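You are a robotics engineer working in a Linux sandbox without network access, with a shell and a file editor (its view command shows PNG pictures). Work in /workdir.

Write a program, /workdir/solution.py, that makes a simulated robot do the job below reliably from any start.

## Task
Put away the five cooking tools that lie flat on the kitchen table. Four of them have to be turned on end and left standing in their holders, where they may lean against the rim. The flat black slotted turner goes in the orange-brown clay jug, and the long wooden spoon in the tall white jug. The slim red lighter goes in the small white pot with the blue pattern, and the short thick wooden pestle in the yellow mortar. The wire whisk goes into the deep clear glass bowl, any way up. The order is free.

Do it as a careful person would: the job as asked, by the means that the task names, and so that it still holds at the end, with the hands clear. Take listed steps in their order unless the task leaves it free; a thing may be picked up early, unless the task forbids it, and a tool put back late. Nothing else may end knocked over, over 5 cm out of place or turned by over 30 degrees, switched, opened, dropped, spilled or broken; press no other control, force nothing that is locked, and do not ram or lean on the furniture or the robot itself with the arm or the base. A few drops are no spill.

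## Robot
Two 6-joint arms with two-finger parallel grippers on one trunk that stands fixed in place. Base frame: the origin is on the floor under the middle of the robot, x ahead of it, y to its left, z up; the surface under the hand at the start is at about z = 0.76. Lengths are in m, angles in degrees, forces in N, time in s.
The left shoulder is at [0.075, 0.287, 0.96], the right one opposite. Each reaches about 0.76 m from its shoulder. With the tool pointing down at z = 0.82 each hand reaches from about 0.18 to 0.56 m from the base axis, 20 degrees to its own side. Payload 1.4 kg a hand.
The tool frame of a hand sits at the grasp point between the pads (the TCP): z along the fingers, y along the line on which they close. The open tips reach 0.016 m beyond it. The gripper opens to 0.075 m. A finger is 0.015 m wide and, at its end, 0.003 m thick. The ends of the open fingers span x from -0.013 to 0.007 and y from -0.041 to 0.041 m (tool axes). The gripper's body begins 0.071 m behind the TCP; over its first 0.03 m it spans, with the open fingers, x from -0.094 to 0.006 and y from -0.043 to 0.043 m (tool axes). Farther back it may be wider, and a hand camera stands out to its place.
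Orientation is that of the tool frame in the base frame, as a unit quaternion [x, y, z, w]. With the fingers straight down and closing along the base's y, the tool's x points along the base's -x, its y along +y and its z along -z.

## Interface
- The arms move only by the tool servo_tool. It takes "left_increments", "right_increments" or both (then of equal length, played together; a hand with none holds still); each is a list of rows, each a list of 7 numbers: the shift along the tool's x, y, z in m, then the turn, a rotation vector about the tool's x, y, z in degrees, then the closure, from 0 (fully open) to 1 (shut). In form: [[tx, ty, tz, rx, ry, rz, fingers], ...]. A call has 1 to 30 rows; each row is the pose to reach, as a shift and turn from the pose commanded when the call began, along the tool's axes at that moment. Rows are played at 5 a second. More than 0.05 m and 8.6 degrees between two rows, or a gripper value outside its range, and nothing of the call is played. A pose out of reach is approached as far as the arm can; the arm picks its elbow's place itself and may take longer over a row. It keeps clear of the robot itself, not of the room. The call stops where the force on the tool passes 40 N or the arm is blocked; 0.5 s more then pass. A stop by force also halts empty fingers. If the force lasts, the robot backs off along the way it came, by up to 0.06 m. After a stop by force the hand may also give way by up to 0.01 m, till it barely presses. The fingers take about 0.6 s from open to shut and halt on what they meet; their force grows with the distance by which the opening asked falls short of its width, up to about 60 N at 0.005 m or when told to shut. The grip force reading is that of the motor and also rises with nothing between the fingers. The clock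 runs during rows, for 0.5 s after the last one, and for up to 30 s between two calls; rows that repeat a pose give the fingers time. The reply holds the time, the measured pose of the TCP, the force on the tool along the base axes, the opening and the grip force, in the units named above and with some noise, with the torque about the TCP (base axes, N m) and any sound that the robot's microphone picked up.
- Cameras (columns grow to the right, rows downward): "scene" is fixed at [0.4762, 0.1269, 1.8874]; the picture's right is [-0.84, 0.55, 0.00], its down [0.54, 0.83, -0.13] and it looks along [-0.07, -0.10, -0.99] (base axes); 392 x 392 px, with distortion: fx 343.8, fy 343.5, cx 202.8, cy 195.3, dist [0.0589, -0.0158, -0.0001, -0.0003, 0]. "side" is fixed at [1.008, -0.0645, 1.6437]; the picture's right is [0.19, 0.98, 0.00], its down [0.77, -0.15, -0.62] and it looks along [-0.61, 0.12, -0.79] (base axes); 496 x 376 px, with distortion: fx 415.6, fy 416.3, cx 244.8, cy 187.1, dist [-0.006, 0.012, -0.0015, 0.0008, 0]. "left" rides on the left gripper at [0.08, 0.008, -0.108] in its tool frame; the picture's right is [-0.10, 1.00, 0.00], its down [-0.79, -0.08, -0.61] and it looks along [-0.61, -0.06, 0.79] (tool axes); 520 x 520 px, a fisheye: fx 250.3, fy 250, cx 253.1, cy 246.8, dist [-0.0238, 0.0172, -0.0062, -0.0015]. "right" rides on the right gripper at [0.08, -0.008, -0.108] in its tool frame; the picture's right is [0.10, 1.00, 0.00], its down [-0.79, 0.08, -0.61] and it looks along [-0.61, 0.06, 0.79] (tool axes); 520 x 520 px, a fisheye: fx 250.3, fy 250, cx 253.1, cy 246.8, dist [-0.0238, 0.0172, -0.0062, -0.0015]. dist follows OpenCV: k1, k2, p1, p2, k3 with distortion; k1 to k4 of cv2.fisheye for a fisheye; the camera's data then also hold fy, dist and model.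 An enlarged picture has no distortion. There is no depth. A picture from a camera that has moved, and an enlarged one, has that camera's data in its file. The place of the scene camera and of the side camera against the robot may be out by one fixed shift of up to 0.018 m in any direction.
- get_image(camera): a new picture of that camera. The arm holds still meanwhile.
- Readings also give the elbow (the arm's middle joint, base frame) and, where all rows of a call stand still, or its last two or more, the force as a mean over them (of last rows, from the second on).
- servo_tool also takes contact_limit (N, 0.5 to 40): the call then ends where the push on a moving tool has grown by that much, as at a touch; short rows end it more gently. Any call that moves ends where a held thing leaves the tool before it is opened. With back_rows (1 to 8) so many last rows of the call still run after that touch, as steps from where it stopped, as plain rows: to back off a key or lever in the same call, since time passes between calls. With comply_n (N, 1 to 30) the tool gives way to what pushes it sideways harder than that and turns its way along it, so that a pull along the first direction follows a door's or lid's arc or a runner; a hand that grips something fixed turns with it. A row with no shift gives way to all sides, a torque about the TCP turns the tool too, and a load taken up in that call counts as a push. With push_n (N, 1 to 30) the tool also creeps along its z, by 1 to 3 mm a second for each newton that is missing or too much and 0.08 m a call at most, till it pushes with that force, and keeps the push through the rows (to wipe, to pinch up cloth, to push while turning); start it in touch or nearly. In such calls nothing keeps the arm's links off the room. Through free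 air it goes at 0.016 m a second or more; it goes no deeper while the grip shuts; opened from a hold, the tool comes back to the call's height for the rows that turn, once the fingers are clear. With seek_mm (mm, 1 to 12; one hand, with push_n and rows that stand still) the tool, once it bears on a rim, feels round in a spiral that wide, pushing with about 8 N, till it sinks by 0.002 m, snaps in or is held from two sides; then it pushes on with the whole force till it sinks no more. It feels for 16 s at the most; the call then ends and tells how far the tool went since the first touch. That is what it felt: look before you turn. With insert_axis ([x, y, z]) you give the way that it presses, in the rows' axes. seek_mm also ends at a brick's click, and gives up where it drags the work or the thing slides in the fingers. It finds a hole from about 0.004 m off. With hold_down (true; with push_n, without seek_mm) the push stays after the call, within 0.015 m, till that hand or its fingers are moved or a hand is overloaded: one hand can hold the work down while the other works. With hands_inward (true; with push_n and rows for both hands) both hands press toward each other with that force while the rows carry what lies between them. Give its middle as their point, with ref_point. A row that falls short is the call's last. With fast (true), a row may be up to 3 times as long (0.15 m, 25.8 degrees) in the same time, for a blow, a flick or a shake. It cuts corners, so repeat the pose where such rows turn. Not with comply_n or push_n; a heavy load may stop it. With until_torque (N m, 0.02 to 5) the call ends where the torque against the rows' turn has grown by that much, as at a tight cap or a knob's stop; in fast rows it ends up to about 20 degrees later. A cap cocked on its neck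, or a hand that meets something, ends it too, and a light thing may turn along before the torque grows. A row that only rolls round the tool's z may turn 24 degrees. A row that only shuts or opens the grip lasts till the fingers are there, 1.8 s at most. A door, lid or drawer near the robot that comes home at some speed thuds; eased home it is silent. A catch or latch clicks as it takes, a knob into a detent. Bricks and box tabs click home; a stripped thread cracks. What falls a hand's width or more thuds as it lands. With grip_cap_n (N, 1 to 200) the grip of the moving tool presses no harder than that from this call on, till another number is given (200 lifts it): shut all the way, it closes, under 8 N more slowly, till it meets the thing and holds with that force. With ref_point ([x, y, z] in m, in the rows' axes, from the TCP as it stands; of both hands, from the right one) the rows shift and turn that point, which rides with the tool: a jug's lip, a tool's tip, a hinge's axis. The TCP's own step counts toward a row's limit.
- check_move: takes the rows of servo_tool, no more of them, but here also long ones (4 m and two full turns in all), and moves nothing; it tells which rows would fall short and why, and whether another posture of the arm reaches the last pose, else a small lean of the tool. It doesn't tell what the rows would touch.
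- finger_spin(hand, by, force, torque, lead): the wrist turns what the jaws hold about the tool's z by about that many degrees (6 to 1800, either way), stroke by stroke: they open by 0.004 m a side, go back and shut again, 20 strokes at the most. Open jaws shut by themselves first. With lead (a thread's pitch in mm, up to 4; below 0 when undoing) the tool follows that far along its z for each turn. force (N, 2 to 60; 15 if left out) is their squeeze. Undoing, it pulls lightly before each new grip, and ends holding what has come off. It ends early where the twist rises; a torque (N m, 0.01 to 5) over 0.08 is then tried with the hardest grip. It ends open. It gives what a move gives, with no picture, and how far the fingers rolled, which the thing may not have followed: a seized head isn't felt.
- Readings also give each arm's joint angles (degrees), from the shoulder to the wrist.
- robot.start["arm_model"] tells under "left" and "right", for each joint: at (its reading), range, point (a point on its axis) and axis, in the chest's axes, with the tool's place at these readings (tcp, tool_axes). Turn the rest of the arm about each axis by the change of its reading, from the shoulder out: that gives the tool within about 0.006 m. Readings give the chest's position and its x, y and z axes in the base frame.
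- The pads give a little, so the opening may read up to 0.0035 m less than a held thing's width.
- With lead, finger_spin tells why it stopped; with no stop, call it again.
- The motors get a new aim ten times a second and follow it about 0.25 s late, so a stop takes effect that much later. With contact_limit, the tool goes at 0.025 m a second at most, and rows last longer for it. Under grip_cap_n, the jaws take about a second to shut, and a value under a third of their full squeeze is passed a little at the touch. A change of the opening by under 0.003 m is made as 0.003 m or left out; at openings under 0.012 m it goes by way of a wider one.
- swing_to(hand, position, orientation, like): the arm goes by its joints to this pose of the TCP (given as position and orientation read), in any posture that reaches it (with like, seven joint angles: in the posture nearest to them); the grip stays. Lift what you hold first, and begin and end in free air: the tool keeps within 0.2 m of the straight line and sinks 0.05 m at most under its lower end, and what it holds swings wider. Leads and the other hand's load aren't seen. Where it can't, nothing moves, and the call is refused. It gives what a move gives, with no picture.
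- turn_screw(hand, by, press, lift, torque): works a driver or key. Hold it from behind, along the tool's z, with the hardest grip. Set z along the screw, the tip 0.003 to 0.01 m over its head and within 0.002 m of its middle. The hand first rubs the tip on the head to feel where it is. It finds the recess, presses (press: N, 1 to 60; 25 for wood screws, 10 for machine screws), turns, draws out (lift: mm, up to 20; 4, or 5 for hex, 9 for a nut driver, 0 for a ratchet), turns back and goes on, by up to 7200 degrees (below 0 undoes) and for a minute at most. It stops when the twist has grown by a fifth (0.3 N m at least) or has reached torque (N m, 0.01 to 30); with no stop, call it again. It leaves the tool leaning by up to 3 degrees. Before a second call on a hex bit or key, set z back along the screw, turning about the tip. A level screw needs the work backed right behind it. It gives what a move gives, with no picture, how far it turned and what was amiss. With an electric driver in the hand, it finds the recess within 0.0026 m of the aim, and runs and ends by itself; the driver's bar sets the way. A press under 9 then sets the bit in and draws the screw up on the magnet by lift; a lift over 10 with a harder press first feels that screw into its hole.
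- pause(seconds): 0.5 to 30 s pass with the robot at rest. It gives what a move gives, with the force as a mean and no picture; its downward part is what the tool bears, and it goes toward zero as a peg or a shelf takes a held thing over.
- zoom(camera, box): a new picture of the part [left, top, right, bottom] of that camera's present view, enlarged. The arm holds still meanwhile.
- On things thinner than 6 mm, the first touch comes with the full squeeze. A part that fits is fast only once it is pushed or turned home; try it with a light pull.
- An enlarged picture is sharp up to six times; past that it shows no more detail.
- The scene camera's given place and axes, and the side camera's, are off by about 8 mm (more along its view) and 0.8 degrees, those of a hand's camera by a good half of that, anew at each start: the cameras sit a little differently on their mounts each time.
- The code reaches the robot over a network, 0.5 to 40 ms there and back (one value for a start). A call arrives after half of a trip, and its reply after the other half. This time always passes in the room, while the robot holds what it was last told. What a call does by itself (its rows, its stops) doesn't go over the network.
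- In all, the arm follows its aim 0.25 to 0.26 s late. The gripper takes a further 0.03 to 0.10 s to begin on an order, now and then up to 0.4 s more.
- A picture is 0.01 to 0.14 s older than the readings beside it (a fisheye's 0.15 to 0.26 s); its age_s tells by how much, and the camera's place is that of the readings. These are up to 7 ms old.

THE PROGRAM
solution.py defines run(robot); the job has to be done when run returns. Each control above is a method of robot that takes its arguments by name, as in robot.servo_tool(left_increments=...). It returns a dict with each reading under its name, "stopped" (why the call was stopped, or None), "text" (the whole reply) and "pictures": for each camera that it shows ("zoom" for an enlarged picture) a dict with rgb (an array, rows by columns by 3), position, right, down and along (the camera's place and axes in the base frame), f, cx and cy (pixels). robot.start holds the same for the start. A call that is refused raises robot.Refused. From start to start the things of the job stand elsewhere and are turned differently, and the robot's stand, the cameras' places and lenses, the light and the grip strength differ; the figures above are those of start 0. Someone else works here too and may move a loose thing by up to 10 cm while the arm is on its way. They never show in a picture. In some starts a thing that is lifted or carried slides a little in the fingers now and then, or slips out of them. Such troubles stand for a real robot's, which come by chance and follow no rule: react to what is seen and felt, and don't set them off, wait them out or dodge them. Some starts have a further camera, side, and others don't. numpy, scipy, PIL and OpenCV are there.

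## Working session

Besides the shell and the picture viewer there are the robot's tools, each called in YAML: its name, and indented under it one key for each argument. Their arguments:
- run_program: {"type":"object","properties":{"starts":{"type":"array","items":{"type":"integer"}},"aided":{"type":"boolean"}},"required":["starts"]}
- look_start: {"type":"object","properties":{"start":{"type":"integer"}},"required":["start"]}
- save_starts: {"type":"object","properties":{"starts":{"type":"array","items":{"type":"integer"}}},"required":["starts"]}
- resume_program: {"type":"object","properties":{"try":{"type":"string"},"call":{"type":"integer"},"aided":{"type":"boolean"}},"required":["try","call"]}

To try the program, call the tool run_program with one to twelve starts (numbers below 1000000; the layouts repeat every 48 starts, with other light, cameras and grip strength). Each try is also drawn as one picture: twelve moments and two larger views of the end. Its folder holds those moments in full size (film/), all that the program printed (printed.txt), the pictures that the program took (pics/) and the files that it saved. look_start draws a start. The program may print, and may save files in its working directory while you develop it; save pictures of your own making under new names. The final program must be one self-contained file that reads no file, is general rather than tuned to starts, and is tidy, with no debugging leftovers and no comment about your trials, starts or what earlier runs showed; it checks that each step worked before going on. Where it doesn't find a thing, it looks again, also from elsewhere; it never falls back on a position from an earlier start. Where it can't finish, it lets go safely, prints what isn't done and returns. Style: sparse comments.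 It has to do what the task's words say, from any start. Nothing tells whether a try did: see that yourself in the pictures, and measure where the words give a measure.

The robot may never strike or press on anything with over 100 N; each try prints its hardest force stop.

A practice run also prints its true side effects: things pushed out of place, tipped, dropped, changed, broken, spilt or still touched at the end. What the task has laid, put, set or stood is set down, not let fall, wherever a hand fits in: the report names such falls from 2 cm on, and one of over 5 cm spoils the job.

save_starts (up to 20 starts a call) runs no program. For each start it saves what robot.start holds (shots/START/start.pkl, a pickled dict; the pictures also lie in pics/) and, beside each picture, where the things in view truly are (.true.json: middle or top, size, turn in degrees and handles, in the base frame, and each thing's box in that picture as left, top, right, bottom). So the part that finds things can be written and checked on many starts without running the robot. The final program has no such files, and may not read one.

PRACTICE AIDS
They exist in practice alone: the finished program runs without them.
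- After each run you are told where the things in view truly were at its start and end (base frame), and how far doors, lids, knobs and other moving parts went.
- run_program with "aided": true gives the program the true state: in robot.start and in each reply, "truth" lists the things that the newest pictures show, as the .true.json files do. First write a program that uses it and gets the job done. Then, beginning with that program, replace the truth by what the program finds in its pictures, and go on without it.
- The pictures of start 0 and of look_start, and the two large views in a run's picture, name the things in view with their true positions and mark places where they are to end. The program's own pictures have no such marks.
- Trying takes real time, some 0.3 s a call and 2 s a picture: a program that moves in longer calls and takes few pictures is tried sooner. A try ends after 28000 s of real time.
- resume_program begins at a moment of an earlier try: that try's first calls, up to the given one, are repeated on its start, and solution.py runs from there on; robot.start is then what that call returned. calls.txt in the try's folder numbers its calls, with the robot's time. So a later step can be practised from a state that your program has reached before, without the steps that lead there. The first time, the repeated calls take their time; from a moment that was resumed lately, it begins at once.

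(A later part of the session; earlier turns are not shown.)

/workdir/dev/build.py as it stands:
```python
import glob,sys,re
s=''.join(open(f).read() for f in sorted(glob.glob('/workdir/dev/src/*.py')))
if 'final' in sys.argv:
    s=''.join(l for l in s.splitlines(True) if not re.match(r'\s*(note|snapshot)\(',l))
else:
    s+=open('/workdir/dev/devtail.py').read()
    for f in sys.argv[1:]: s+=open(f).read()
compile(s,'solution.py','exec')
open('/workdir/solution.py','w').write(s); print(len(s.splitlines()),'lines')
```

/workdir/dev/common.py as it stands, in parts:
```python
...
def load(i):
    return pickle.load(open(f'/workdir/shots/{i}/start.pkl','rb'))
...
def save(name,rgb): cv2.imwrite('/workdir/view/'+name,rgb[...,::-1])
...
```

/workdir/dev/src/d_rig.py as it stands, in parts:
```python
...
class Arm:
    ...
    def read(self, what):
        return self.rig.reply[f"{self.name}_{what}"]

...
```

run_program:
  starts: [0,3]
  aided: true

```text
start 0: the program ran to its end; ended at 140 s after 88 calls; force stops 0; side effects: none; picture: runs/025_start0/film.png
truly, at the start (base frame, m): pestle middle [0.366, -0.302, 0.783], turned -84.0 degrees; mortar top [0.68, -0.262, 0.774], turned 76.0 degrees; turner middle [0.3, 0.203, 0.77], turned 94.0 degrees; clay jug top [0.597, 0.117, 0.765], turned 176.0 degrees; wooden spoon middle [0.353, -0.18, 0.77], turned -91.0 degrees; milk jug top [0.592, -0.045, 0.765], turned -90.0 degrees; lighter middle [0.495, 0.017, 0.766], turned 0.0 degrees; lighter pot top [0.45, -0.149, 0.765], turned -119.0 degrees; whisk middle [0.438, 0.283, 0.787], turned 94.0 degrees; glass bowl middle [0.588, 0.332, 0.796], turned -178.0 degrees; blue and white pot middle [0.45, -0.149, 0.808], turned -119.0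 degrees; clay jug middle [0.596, 0.101, 0.843], turned 176.0 degrees; milk jug middle [0.592, -0.058, 0.835], turned -90.0 degrees
truly, at the end (base frame, m): pestle middle [0.363, -0.3, 0.783], turned -83.0 degrees; mortar top [0.68, -0.262, 0.774], turned 76.0 degrees; turner middle [0.3, 0.203, 0.77], turned 94.0 degrees; clay jug top [0.597, 0.117, 0.765], turned 176.0 degrees; wooden spoon middle [0.353, -0.18, 0.77], turned -92.0 degrees; milk jug top [0.592, -0.045, 0.765], turned -90.0 degrees; lighter middle [0.495, 0.017, 0.766], turned 0.0 degrees; lighter pot top [0.45, -0.149, 0.765], turned -119.0 degrees; whisk middle [0.438, 0.283, 0.787], turned 94.0 degrees; glass bowl middle [0.588, 0.332, 0.796], turned -178.0 degrees
#74 Trying again: forced
#74 Trying again: forced
#74 Trying again: forced
#74 Giving up: forced
#88 The pestle is NOT seen in the mortar.
#88 The whisk is NOT seen in the bowl.
#88 The lighter is NOT seen in the pot.
#88 The spoon is NOT seen in the white jug.
#88 The turner is NOT seen in the clay jug.

start 3: the program ran to its end; ended at 140 s after 88 calls; force stops 0; side effects: none; picture: runs/025_start3/film.png
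truly, at the start (base frame, m): pestle middle [0.526, -0.179, 0.783], turned 12.0 degrees; mortar top [0.68, -0.254, 0.774], turned -12.0 degrees; turner middle [0.359, 0.173, 0.77], turned 90.0 degrees; clay jug top [0.648, 0.186, 0.765], turned 85.0 degrees; wooden spoon middle [0.407, -0.207, 0.77], turned 6.0 degrees; milk jug top [0.667, -0.055, 0.765], turned -134.0 degrees; lighter middle [0.545, 0.017, 0.766], turned 0.0 degrees; lighter pot top [0.465, -0.028, 0.765], turned 71.0 degrees; whisk middle [0.469, 0.266, 0.787], turned -94.0 degrees; glass bowl middle [0.678, 0.394, 0.796], turned -88.0 degrees; blue and white pot middle [0.465, -0.028, 0.808], turned 71.0 degrees; clay jug middle [0.632, 0.187, 0.843], turned 85.0 degrees; mug middle [0.62, -0.542, 0.806], turned -130.0 degrees; water glass middle [0.64, -0.4, 0.808], turned -90.0 degrees
truly, at the end (base frame, m): pestle middle [0.525, -0.176, 0.783], turned 10.0 degrees; mortar top [0.68, -0.254, 0.774], turned -12.0 degrees; turner middle [0.359, 0.173, 0.77], turned 90.0 degrees; clay jug top [0.648, 0.186, 0.765], turned 85.0 degrees; wooden spoon middle [0.407, -0.208, 0.768], turned 6.0 degrees; milk jug top [0.667, -0.055, 0.765], turned -134.0 degrees; lighter middle [0.545, 0.017, 0.766], turned 0.0 degrees; lighter pot top [0.465, -0.028, 0.765], turned 71.0 degrees; whisk middle [0.469, 0.266, 0.787], turned -94.0 degrees; glass bowl middle [0.678, 0.394, 0.796], turned -88.0 degrees
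#74 Trying again: forced
#74 Trying again: forced
#74 Trying again: forced
#74 Giving up: forced
#88 The pestle is NOT seen in the mortar.
#88 The whisk is NOT seen in the bowl.
#88 The lighter is NOT seen in the pot.
#88 The spoon is NOT seen in the white jug.
#88 The turner is NOT seen in the clay jug.
```

```bash
cd /workdir/dev; python3 build.py final; python3 lint.py; cp -r src src_v7; cp ../solution.py final_v7.py; md5sum ../solution.py; grep -n -E "note\(|snapshot|truth|pickle|open\(" ../solution.py
```

```text
1679 lines
unused local outline {'eye'}
long []
[]
0c9414a0265e26d6eddaa8a29d1ecd9b  ../solution.py
```

run_program:
  starts: [721,734,747,760,773,786,799,812]

```text
start 721: the program ran to its end; ended at 477 s after 387 calls; force stops 0; side effects: none; picture: runs/026_start721/film.png
truly, at the start (base frame, m): pestle middle [0.466, -0.302, 0.783], turned -84.0 degrees; mortar top [0.738, -0.263, 0.774], turned 12.0 degrees; turner middle [0.43, 0.174, 0.77], turned 95.0 degrees; clay jug top [0.717, 0.108, 0.765], turned 6.0 degrees; wooden spoon middle [0.453, -0.18, 0.77], turned -91.0 degrees; milk jug top [0.698, -0.067, 0.765], turned -37.0 degrees; lighter middle [0.595, 0.017, 0.766], turned 0.0 degrees; lighter pot top [0.545, -0.118, 0.765], turned -103.0 degrees; whisk middle [0.539, 0.266, 0.787], turned 90.0 degrees; glass bowl middle [0.688, 0.385, 0.796], turned 8.0 degrees; blue and white pot middle [0.545, -0.118, 0.808], turned -103.0 degrees
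truly, at the end (base frame, m): pestle middle [0.713, -0.225, 0.854], turned -160.0 degrees; mortar top [0.738, -0.263, 0.774], turned 12.0 degrees; turner middle [0.763, 0.109, 0.908], turned 2.0 degrees; clay jug top [0.717, 0.108, 0.765], turned 6.0 degrees; wooden spoon middle [0.725, -0.068, 0.903], turned 2.0 degrees; milk jug top [0.698, -0.067, 0.765], turned -37.0 degrees; lighter middle [0.563, -0.126, 0.83], turned 53.0 degrees; whisk middle [0.745, 0.432, 0.845], turned 38.0 degrees; glass bowl middle [0.688, 0.385, 0.796], turned 8.0 degrees
The pestle is in the mortar.
The whisk is in the bowl.
The lighter is in the pot.
The spoon is in the white jug.
The turner is in the clay jug.

start 734: the program ran to its end; ended at 434 s after 366 calls; force stops 0; side effects: none; picture: runs/026_start734/film.png
truly, at the start (base frame, m): pestle middle [0.416, -0.252, 0.783], turned -84.0 degrees; mortar top [0.649, -0.184, 0.774], turned -175.0 degrees; turner middle [0.354, 0.343, 0.77], turned -97.0 degrees; clay jug top [0.66, 0.14, 0.765], turned -90.0 degrees; wooden spoon middle [0.403, -0.13, 0.77], turned -91.0 degrees; milk jug top [0.66, -0.01, 0.765], turned 170.0 degrees; lighter middle [0.545, 0.067, 0.766], turned 0.0 degrees; lighter pot top [0.501, -0.102, 0.765], turned -91.0 degrees; whisk middle [0.482, 0.339, 0.787], turned 81.0 degrees; glass bowl middle [0.65, 0.32, 0.796], turned -90.0 degrees; blue and white pot middle [0.501, -0.102, 0.808], turned -91.0 degrees; clay jug middle [0.676, 0.14, 0.843], turned -90.0 degrees; mug middle [0.62, -0.492, 0.806], turned -130.0 degrees; water glass middle [0.64, -0.35, 0.808], turned -90.0 degrees; milk jug middle [0.648, -0.008, 0.835], turned 170.0 degrees
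truly, at the end (base frame, m): pestle middle [0.625, -0.143, 0.856], turned -167.0 degrees; mortar top [0.649, -0.184, 0.774], turned -175.0 degrees; turner middle [0.705, 0.128, 0.908], turned -9.0 degrees; clay jug top [0.66, 0.14, 0.765], turned -90.0 degrees; wooden spoon middle [0.686, -0.011, 0.903], turned 0.0 degrees; milk jug top [0.66, -0.01, 0.765], turned 170.0 degrees; lighter middle [0.518, -0.114, 0.829], turned 53.0 degrees; lighter pot top [0.501, -0.102, 0.765], turned -91.0 degrees; whisk middle [0.651, 0.394, 0.845], turned 87.0 degrees; glass bowl middle [0.65, 0.32, 0.796], turned -90.0 degrees
The pestle is in the mortar.
The whisk is in the bowl.
The lighter is in the pot.
The spoon is in the white jug.
The turner is in the clay jug.

start 747: the program ran to its end; ended at 433 s after 359 calls; force stops 0; side effects: none; picture: runs/026_start747/film.png
truly, at the start (base frame, m): pestle middle [0.366, -0.252, 0.783], turned -84.0 degrees; mortar top [0.563, -0.209, 0.774], turned 101.0 degrees; turner middle [0.33, 0.23, 0.77], turned -90.0 degrees; clay jug top [0.61, 0.14, 0.765], turned -90.0 degrees; wooden spoon middle [0.353, -0.13, 0.77], turned -91.0 degrees; milk jug top [0.608, -0.038, 0.765], turned 57.0 degrees; lighter middle [0.495, 0.067, 0.766], turned 0.0 degrees; lighter pot top [0.453, -0.061, 0.765], turned 71.0 degrees; whisk middle [0.432, 0.405, 0.786], turned -95.0 degrees; glass bowl middle [0.641, 0.411, 0.796], turned 87.0 degrees; blue and white pot middle [0.453, -0.061, 0.808], turned 71.0 degrees; clay jug middle [0.626, 0.14, 0.843], turned -90.0 degrees; milk jug middle [0.615, -0.028, 0.835], turned 57.0 degrees; mortar middle [0.563, -0.209, 0.804], turned 101.0 degrees
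truly, at the end (base frame, m): pestle middle [0.531, -0.174, 0.856], turned -156.0 degrees; mortar top [0.563, -0.209, 0.774], turned 101.0 degrees; turner middle [0.644, 0.11, 0.908], turned -46.0 degrees; clay jug top [0.61, 0.14, 0.765], turned -90.0 degrees; wooden spoon middle [0.634, -0.04, 0.903], turned -9.0 degrees; milk jug top [0.608, -0.038, 0.765], turned 57.0 degrees; lighter middle [0.456, -0.082, 0.83], turned -3.0 degrees; lighter pot top [0.453, -0.061, 0.765], turned 71.0 degrees; whisk middle [0.659, 0.484, 0.845], turned 86.0 degrees; glass bowl middle [0.641, 0.411, 0.796], turned 87.0 degrees
The pestle is in the mortar.
The whisk is in the bowl.
The lighter is in the pot.
The spoon is in the white jug.
The turner is in the clay jug.

start 760: the program ran to its end; ended at 496 s after 380 calls; force stops 0; side effects: none; picture: runs/026_start760/film.png
truly, at the start (base frame, m): pestle middle [0.466, -0.352, 0.783], turned -84.0 degrees; mortar top [0.67, -0.321, 0.774], turned -85.0 degrees; turner middle [0.43, 0.13, 0.77], turned -90.0 degrees; clay jug top [0.681, 0.015, 0.765], turned -92.0 degrees; wooden spoon middle [0.453, -0.23, 0.77], turned -91.0 degrees; lighter middle [0.595, -0.033, 0.766], turned 0.0 degrees; lighter pot top [0.534, -0.193, 0.765], turned 0.0 degrees; whisk middle [0.531, 0.149, 0.787], turned -90.0 degrees; glass bowl middle [0.738, 0.321, 0.796], turned -11.0 degrees; blue and white pot middle [0.534, -0.193, 0.808], turned 0.0 degrees
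truly, at the end (base frame, m): pestle middle [0.625, -0.333, 0.856], turned -154.0 degrees; mortar top [0.67, -0.321, 0.774], turned -85.0 degrees; turner middle [0.713, -0.017, 0.908], turned -47.0 degrees; clay jug top [0.681, 0.015, 0.765], turned -92.0 degrees; wooden spoon middle [0.784, -0.15, 0.903], turned 87.0 degrees; lighter middle [0.535, -0.174, 0.828], turned -180.0 degrees; lighter pot top [0.534, -0.193, 0.765], turned 0.0 degrees; whisk middle [0.776, 0.395, 0.841], turned 84.0 degrees; glass bowl middle [0.738, 0.321, 0.796], turned -11.0 degrees
Trying again: the whisk has been moved
The pestle is in the mortar.
The whisk is in the bowl.
The lighter is in the pot.
The spoon is in the white jug.
The turner is in the clay jug.

start 773: the program ran to its end; ended at 463 s after 378 calls; force stops 0; side effects: none; picture: runs/026_start773/film.png
truly, at the start (base frame, m): pestle middle [0.416, -0.302, 0.783], turned -84.0 degrees; mortar top [0.622, -0.254, 0.774], turned 103.0 degrees; turner middle [0.35, 0.282, 0.77], turned -80.0 degrees; clay jug top [0.651, 0.117, 0.765], turned 170.0 degrees; wooden spoon middle [0.403, -0.18, 0.77], turned -91.0 degrees; lighter middle [0.545, 0.017, 0.766], turned 0.0 degrees; lighter pot top [0.511, -0.112, 0.765], turned -95.0 degrees; whisk middle [0.458, 0.206, 0.787], turned 90.0 degrees; glass bowl middle [0.669, 0.355, 0.796], turned -160.0 degrees; blue and white pot middle [0.511, -0.112, 0.808], turned -95.0 degrees; mug middle [0.62, -0.542, 0.806], turned -130.0 degrees; clay jug middle [0.648, 0.101, 0.843], turned 170.0 degrees; water glass middle [0.64, -0.4, 0.808], turned -90.0 degrees
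truly, at the end (base frame, m): pestle middle [0.575, -0.265, 0.856], turned -149.0 degrees; mortar top [0.622, -0.254, 0.774], turned 103.0 degrees; turner middle [0.697, 0.111, 0.908], turned 0.0 degrees; wooden spoon middle [0.672, -0.11, 0.903], turned -39.0 degrees; milk jug top [0.651, -0.093, 0.765], turned 69.0 degrees; lighter middle [0.52, -0.13, 0.829], turned 3.0 degrees; lighter pot top [0.511, -0.112, 0.765], turned -95.0 degrees; whisk middle [0.676, 0.431, 0.844], turned 85.0 degrees; glass bowl middle [0.669, 0.355, 0.796], turned -160.0 degrees
The pestle is in the mortar.
The whisk is in the bowl.
The lighter is in the pot.
The spoon is in the white jug.
The turner is in the clay jug.

start 786: the program ran to its end; ended at 477 s after 382 calls; force stops 0; side effects: none; picture: runs/026_start786/film.png
truly, at the start (base frame, m): pestle middle [0.416, -0.302, 0.783], turned -84.0 degrees; mortar top [0.702, -0.19, 0.774], turned 16.0 degrees; turner middle [0.341, 0.157, 0.77], turned 95.0 degrees; clay jug top [0.66, 0.09, 0.765], turned -90.0 degrees; wooden spoon middle [0.403, -0.18, 0.77], turned -91.0 degrees; milk jug top [0.63, -0.033, 0.765], turned -3.0 degrees; lighter middle [0.545, 0.017, 0.766], turned 0.0 degrees; lighter pot top [0.505, -0.207, 0.765], turned 167.0 degrees; whisk middle [0.48, 0.25, 0.787], turned -90.0 degrees; glass bowl middle [0.702, 0.377, 0.796], turned -66.0 degrees; blue and white pot middle [0.505, -0.207, 0.808], turned 167.0 degrees; milk jug middle [0.642, -0.034, 0.835], turned -3.0 degrees; clay jug middle [0.676, 0.09, 0.843], turned -90.0 degrees
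truly, at the end (base frame, m): pestle middle [0.655, -0.187, 0.856], turned -153.0 degrees; mortar top [0.702, -0.19, 0.774], turned 16.0 degrees; turner middle [0.705, 0.078, 0.908], turned -8.0 degrees; clay jug top [0.66, 0.09, 0.765], turned -90.0 degrees; wooden spoon middle [0.657, -0.035, 0.903], turned -2.0 degrees; milk jug top [0.63, -0.033, 0.765], turned -3.0 degrees; lighter middle [0.524, -0.214, 0.83], turned 73.0 degrees; lighter pot top [0.505, -0.207, 0.765], turned 167.0 degrees; whisk middle [0.736, 0.45, 0.837], turned 78.0 degrees; glass bowl middle [0.702, 0.377, 0.796], turned -66.0 degrees
The pestle is in the mortar.
The whisk is in the bowl.
The lighter is in the pot.
The spoon is in the white jug.
The turner is in the clay jug.

start 799: the program ran to its end; ended at 488 s after 402 calls; force stops 0; side effects: none; picture: runs/026_start799/film.png
truly, at the start (base frame, m): pestle middle [0.416, -0.302, 0.783], turned -84.0 degrees; mortar top [0.66, -0.259, 0.774], turned -157.0 degrees; turner middle [0.391, 0.23, 0.77], turned -92.0 degrees; clay jug top [0.66, 0.09, 0.765], turned -90.0 degrees; wooden spoon middle [0.403, -0.18, 0.77], turned -91.0 degrees; milk jug top [0.659, -0.081, 0.765], turned 42.0 degrees; lighter middle [0.545, 0.017, 0.766], turned 0.0 degrees; lighter pot top [0.503, -0.143, 0.765], turned -97.0 degrees; whisk middle [0.488, 0.29, 0.787], turned 93.0 degrees; glass bowl middle [0.644, 0.28, 0.796], turned 6.0 degrees; clay jug middle [0.676, 0.09, 0.843], turned -90.0 degrees; blue and white pot middle [0.503, -0.143, 0.808], turned -97.0 degrees; mug middle [0.62, -0.542, 0.806], turned -130.0 degrees; water glass middle [0.64, -0.4, 0.808], turned -90.0 degrees
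truly, at the end (base frame, m): pestle middle [0.638, -0.217, 0.855], turned -161.0 degrees; mortar top [0.66, -0.259, 0.774], turned -157.0 degrees; turner middle [0.694, 0.06, 0.908], turned -46.0 degrees; wooden spoon middle [0.684, -0.088, 0.903], turned -16.0 degrees; milk jug top [0.659, -0.081, 0.765], turned 42.0 degrees; lighter middle [0.498, -0.162, 0.829], turned -19.0 degrees; lighter pot top [0.503, -0.143, 0.765], turned -97.0 degrees; whisk middle [0.648, 0.354, 0.846], turned 89.0 degrees; glass bowl middle [0.644, 0.28, 0.796], turned 6.0 degrees
Trying again: the right arm stopped: stopped in row 4 (right hand): the held thing left the tool; the commanded pose is now the measured one
The pestle is in the mortar.
The whisk is in the bowl.
The lighter is in the pot.
The spoon is in the white jug.
The turner is in the clay jug.

start 812: the program ran to its end; ended at 578 s after 414 calls; force stops 0; side effects: none; picture: runs/026_start812/film.png
truly, at the start (base frame, m): pestle middle [0.366, -0.252, 0.783], turned -84.0 degrees; mortar top [0.553, -0.185, 0.774], turned 92.0 degrees; turner middle [0.295, 0.286, 0.77], turned 88.0 degrees; clay jug top [0.593, 0.141, 0.765], turned -176.0 degrees; wooden spoon middle [0.353, -0.13, 0.77], turned -91.0 degrees; milk jug top [0.661, -0.032, 0.765], turned -168.0 degrees; lighter middle [0.495, 0.067, 0.766], turned 0.0 degrees; lighter pot top [0.48, -0.04, 0.765], turned -90.0 degrees; whisk middle [0.441, 0.316, 0.787], turned -82.0 degrees; glass bowl middle [0.6, 0.32, 0.796], turned -90.0 degrees; blue and white pot middle [0.48, -0.04, 0.808], turned -90.0 degrees; clay jug middle [0.594, 0.125, 0.843], turned -176.0 degrees; mortar middle [0.553, -0.185, 0.804],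 turned 92.0 degrees; milk jug middle [0.649, -0.035, 0.835], turned -168.0 degrees
truly, at the end (base frame, m): pestle middle [0.559, -0.233, 0.858], turned 37.0 degrees; mortar top [0.553, -0.185, 0.774], turned 92.0 degrees; turner middle [0.622, 0.106, 0.908], turned -45.0 degrees; wooden spoon middle [0.679, -0.013, 0.903], turned 50.0 degrees; lighter middle [0.489, -0.057, 0.829], turned 15.0 degrees; lighter pot top [0.48, -0.04, 0.765], turned -90.0 degrees; whisk middle [0.602, 0.394, 0.845], turned 87.0 degrees; glass bowl middle [0.6, 0.32, 0.796], turned -90.0 degrees
Trying again: the lighter has been moved
The pestle is in the mortar.
The whisk is in the bowl.
The lighter is in the pot.
The spoon is in the white jug.
The turner is in the clay jug.
```

View /workdir/runs/026_start760/film.png

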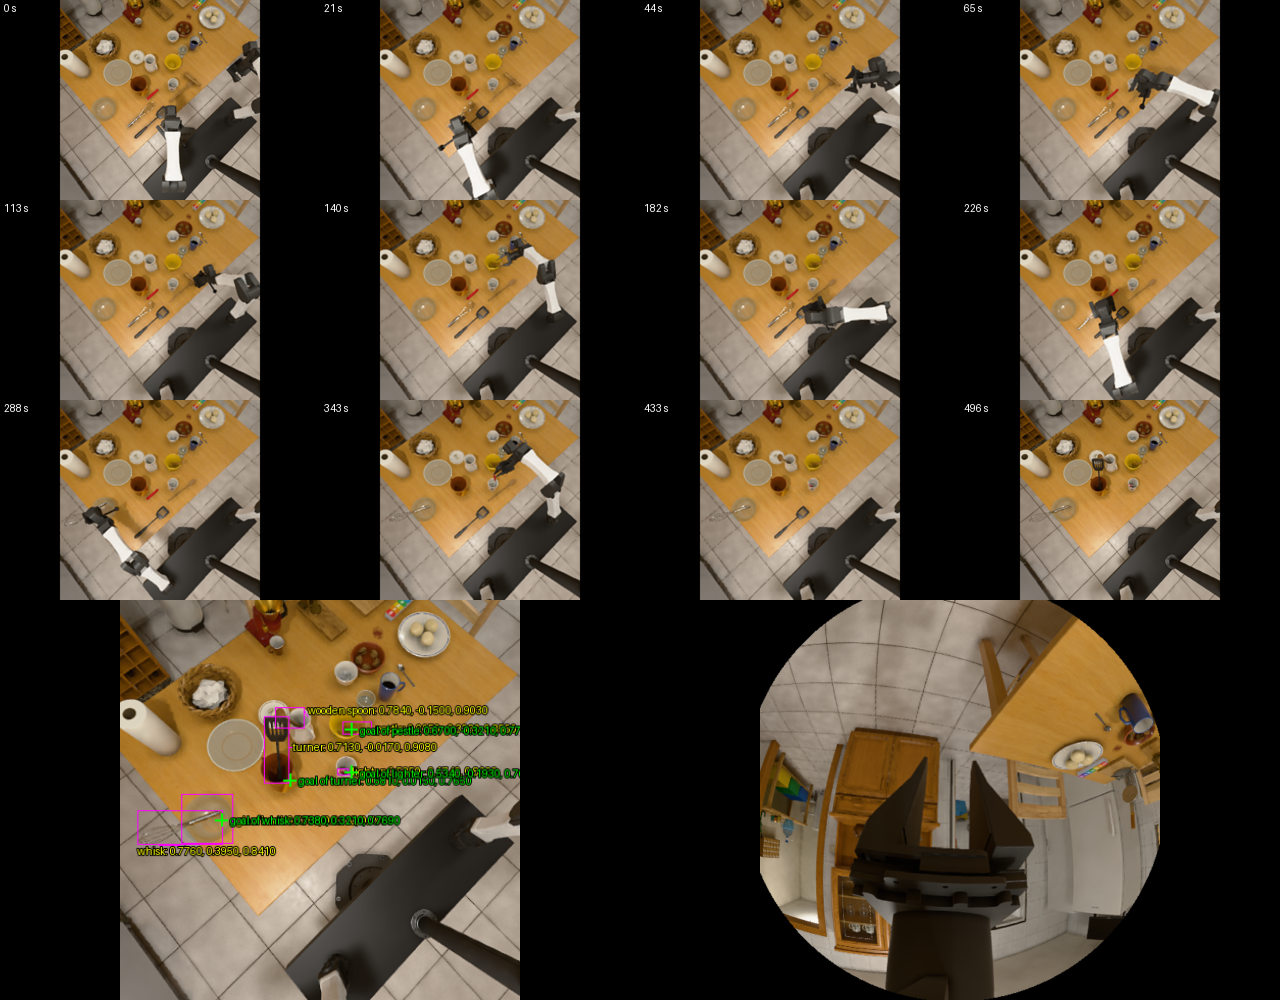

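```bash
cd /workdir/runs/026_start760; ls; ls film; ls pics | tail -12
```

```text
calls.txt
film
film.png
pics
printed.txt
solution.py
00_0s.png
01_21s.png
02_44s.png
03_65s.png
04_113s.png
05_140s.png
06_182s.png
07_226s.png
08_288s.png
09_343s.png
10_433s.png
11_496s.png
412_zoom.json
412_zoom.png
413_zoom.json
413_zoom.png
414_zoom.json
414_zoom.png
415_zoom.json
415_zoom.png
416_zoom.json
416_zoom.png
417_zoom.json
417_zoom.png
```

```bash
cd /workdir/dev; cat > sheet.py <<'E'
import sys,glob,json,re,numpy as np,cv2
from PIL import Image,ImageDraw
ds=sorted(glob.glob('/workdir/runs/'+sys.argv[1]+'*'))
tiles=[]
for d in ds:
    fs=sorted(glob.glob(d+'/pics/*_zoom.png'),key=lambda f:int(f.split('/')[-1].split('_')[0]))
    side=[f for f in fs if json.load(open(f[:-4]+'.json'))['position'][0]>0.8][-2:]
    # warp the two last side views into one virtual view
    cams=[json.load(open(f[:-4]+'.json')) for f in side]
    eye=np.array(cams[0]['position']); tgt=np.array([0.64,0.06,0.85])
    al=(tgt-eye)/np.linalg.norm(tgt-eye); r=np.cross(al,[0,0,1]); r/=np.linalg.norm(r); dn=np.cross(al,r)
    W,H,F=800,330,640
    u,v=np.meshgrid(np.arange(W)-W/2,np.arange(H)-H/2)
    ray=al+u[...,None]/F*r+v[...,None]/F*dn
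    out=np.zeros((H,W,3),np.uint8)
    for f,c in zip(side,cams):
        im=np.array(Image.open(f).convert('RGB'))
        z=ray@np.array(c['along']); x=c['cx']+c['f']*(ray@np.array(c['right']))/z; y=c['cy']+c['f']*(ray@np.array(c['down']))/z
        w=cv2.remap(im,np.float32(x),np.float32(y),cv2.INTER_LINEAR)
        m=(x>1)&(y>1)&(x<im.shape[1]-2)&(y<im.shape[0]-2)
        out[m]=w[m]
    t=Image.fromarray(out); ImageDraw.Draw(t).text((4,4),d.split('/')[-1],fill=(0,255,0)); tiles.append(t)
S=Image.new('RGB',(1600,330*((len(tiles)+1)//2)))
for k,t in enumerate(tiles): S.paste(t,(800*(k%2),330*(k//2)))
S.save('/workdir/dev/sheet.png')
E
python3 sheet.py 026
```

```text
Traceback (most recent call last):
  File "/workdir/dev/sheet.py", line 10, in <module>
    eye=np.array(cams[0]['position']); tgt=np.array([0.64,0.06,0.85])
                 ~~~~^^^
IndexError: list index out of range
```

View /workdir/dev/sheet.png

```text
The path /workdir/dev/sheet.png does not exist. Please provide a valid path.
```

```bash
cd /workdir/runs; for d in 026*; do echo $d $(ls $d/pics | wc -l) $(ls $d/pics | grep png | tr '\n' ' ' | cut -c1-200); done; cat 026_start760/pics/417_zoom.json; tail -12 026_start760/calls.txt | cut -c1-160
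```

```text
026_start721 360 000_left.png 000_right.png 000_scene.png 000_side.png 004_zoom.png 005_zoom.png 006_zoom.png 007_zoom.png 008_zoom.png 009_zoom.png 010_zoom.png 011_zoom.png 016_left.png 019_left.png 023_left.png 027
026_start734 348 000_left.png 000_right.png 000_scene.png 000_side.png 004_zoom.png 005_zoom.png 006_zoom.png 007_zoom.png 008_zoom.png 009_zoom.png 010_zoom.png 011_zoom.png 016_left.png 019_left.png 023_left.png 027
026_start747 342 000_left.png 000_right.png 000_scene.png 000_side.png 004_zoom.png 005_zoom.png 006_zoom.png 007_zoom.png 008_zoom.png 009_zoom.png 010_zoom.png 011_zoom.png 016_left.png 019_left.png 023_left.png 027
026_start760 352 000_left.png 000_right.png 000_scene.png 000_side.png 004_zoom.png 005_zoom.png 006_zoom.png 007_zoom.png 008_zoom.png 009_zoom.png 010_zoom.png 011_zoom.png 016_left.png 019_left.png 023_left.png 027
026_start773 354 000_left.png 000_right.png 000_scene.png 000_side.png 004_zoom.png 005_zoom.png 006_zoom.png 007_zoom.png 008_zoom.png 009_zoom.png 010_zoom.png 011_zoom.png 016_left.png 019_left.png 023_left.png 027
026_start786 354 000_left.png 000_right.png 000_scene.png 000_side.png 004_zoom.png 005_zoom.png 006_zoom.png 007_zoom.png 008_zoom.png 009_zoom.png 010_zoom.png 011_zoom.png 016_left.png 019_left.png 023_left.png 027
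026_start799 376 000_left.png 000_right.png 000_scene.png 000_side.png 004_zoom.png 005_zoom.png 006_zoom.png 007_zoom.png 008_zoom.png 009_zoom.png 010_zoom.png 011_zoom.png 016_left.png 019_left.png 023_left.png 027
026_start812 370 000_left.png 000_right.png 000_scene.png 000_side.png 004_zoom.png 005_zoom.png 006_zoom.png 007_zoom.png 008_zoom.png 009_zoom.png 010_zoom.png 011_zoom.png 016_left.png 019_left.png 023_left.png 027
{"position": [0.9703, -0.5624, 1.6167], "right": [0.6899, 0.7239, 0.0], "down": [0.5274, -0.5026, -0.685], "along": [-0.4959, 0.4725, -0.7286], "f": 695.9, "cx": 105.5, "cy": 223.4, "age_s": 0.092}369 486.6 s get_image
370 487.1 s zoom
371 487.1 s zoom
372 496.0 s servo_tool
373 496.0 s zoom
374 496.0 s zoom
375 496.0 s zoom
376 496.0 s zoom
377 496.0 s zoom
378 496.1 s zoom
379 496.1 s zoom
380 496.1 s zoom
```

```bash
cd /workdir/dev; python3 - <<'E'
s=open('sheet.py').read()
s=s.replace("json.load(open(f[:-4]+'.json'))['position'][0]>0.8","np.allclose(json.load(open(f[:-4]+'.json'))['position'],json.load(open(d+'/pics/000_side.json'))['position'],atol=0.01)")
s=s.replace("W,H,F=800,330,640","W,H,F=800,400,620").replace("330","400")
open('sheet.py','w').write(s)
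E
python3 sheet.py 026
```

```text
(no output)
```

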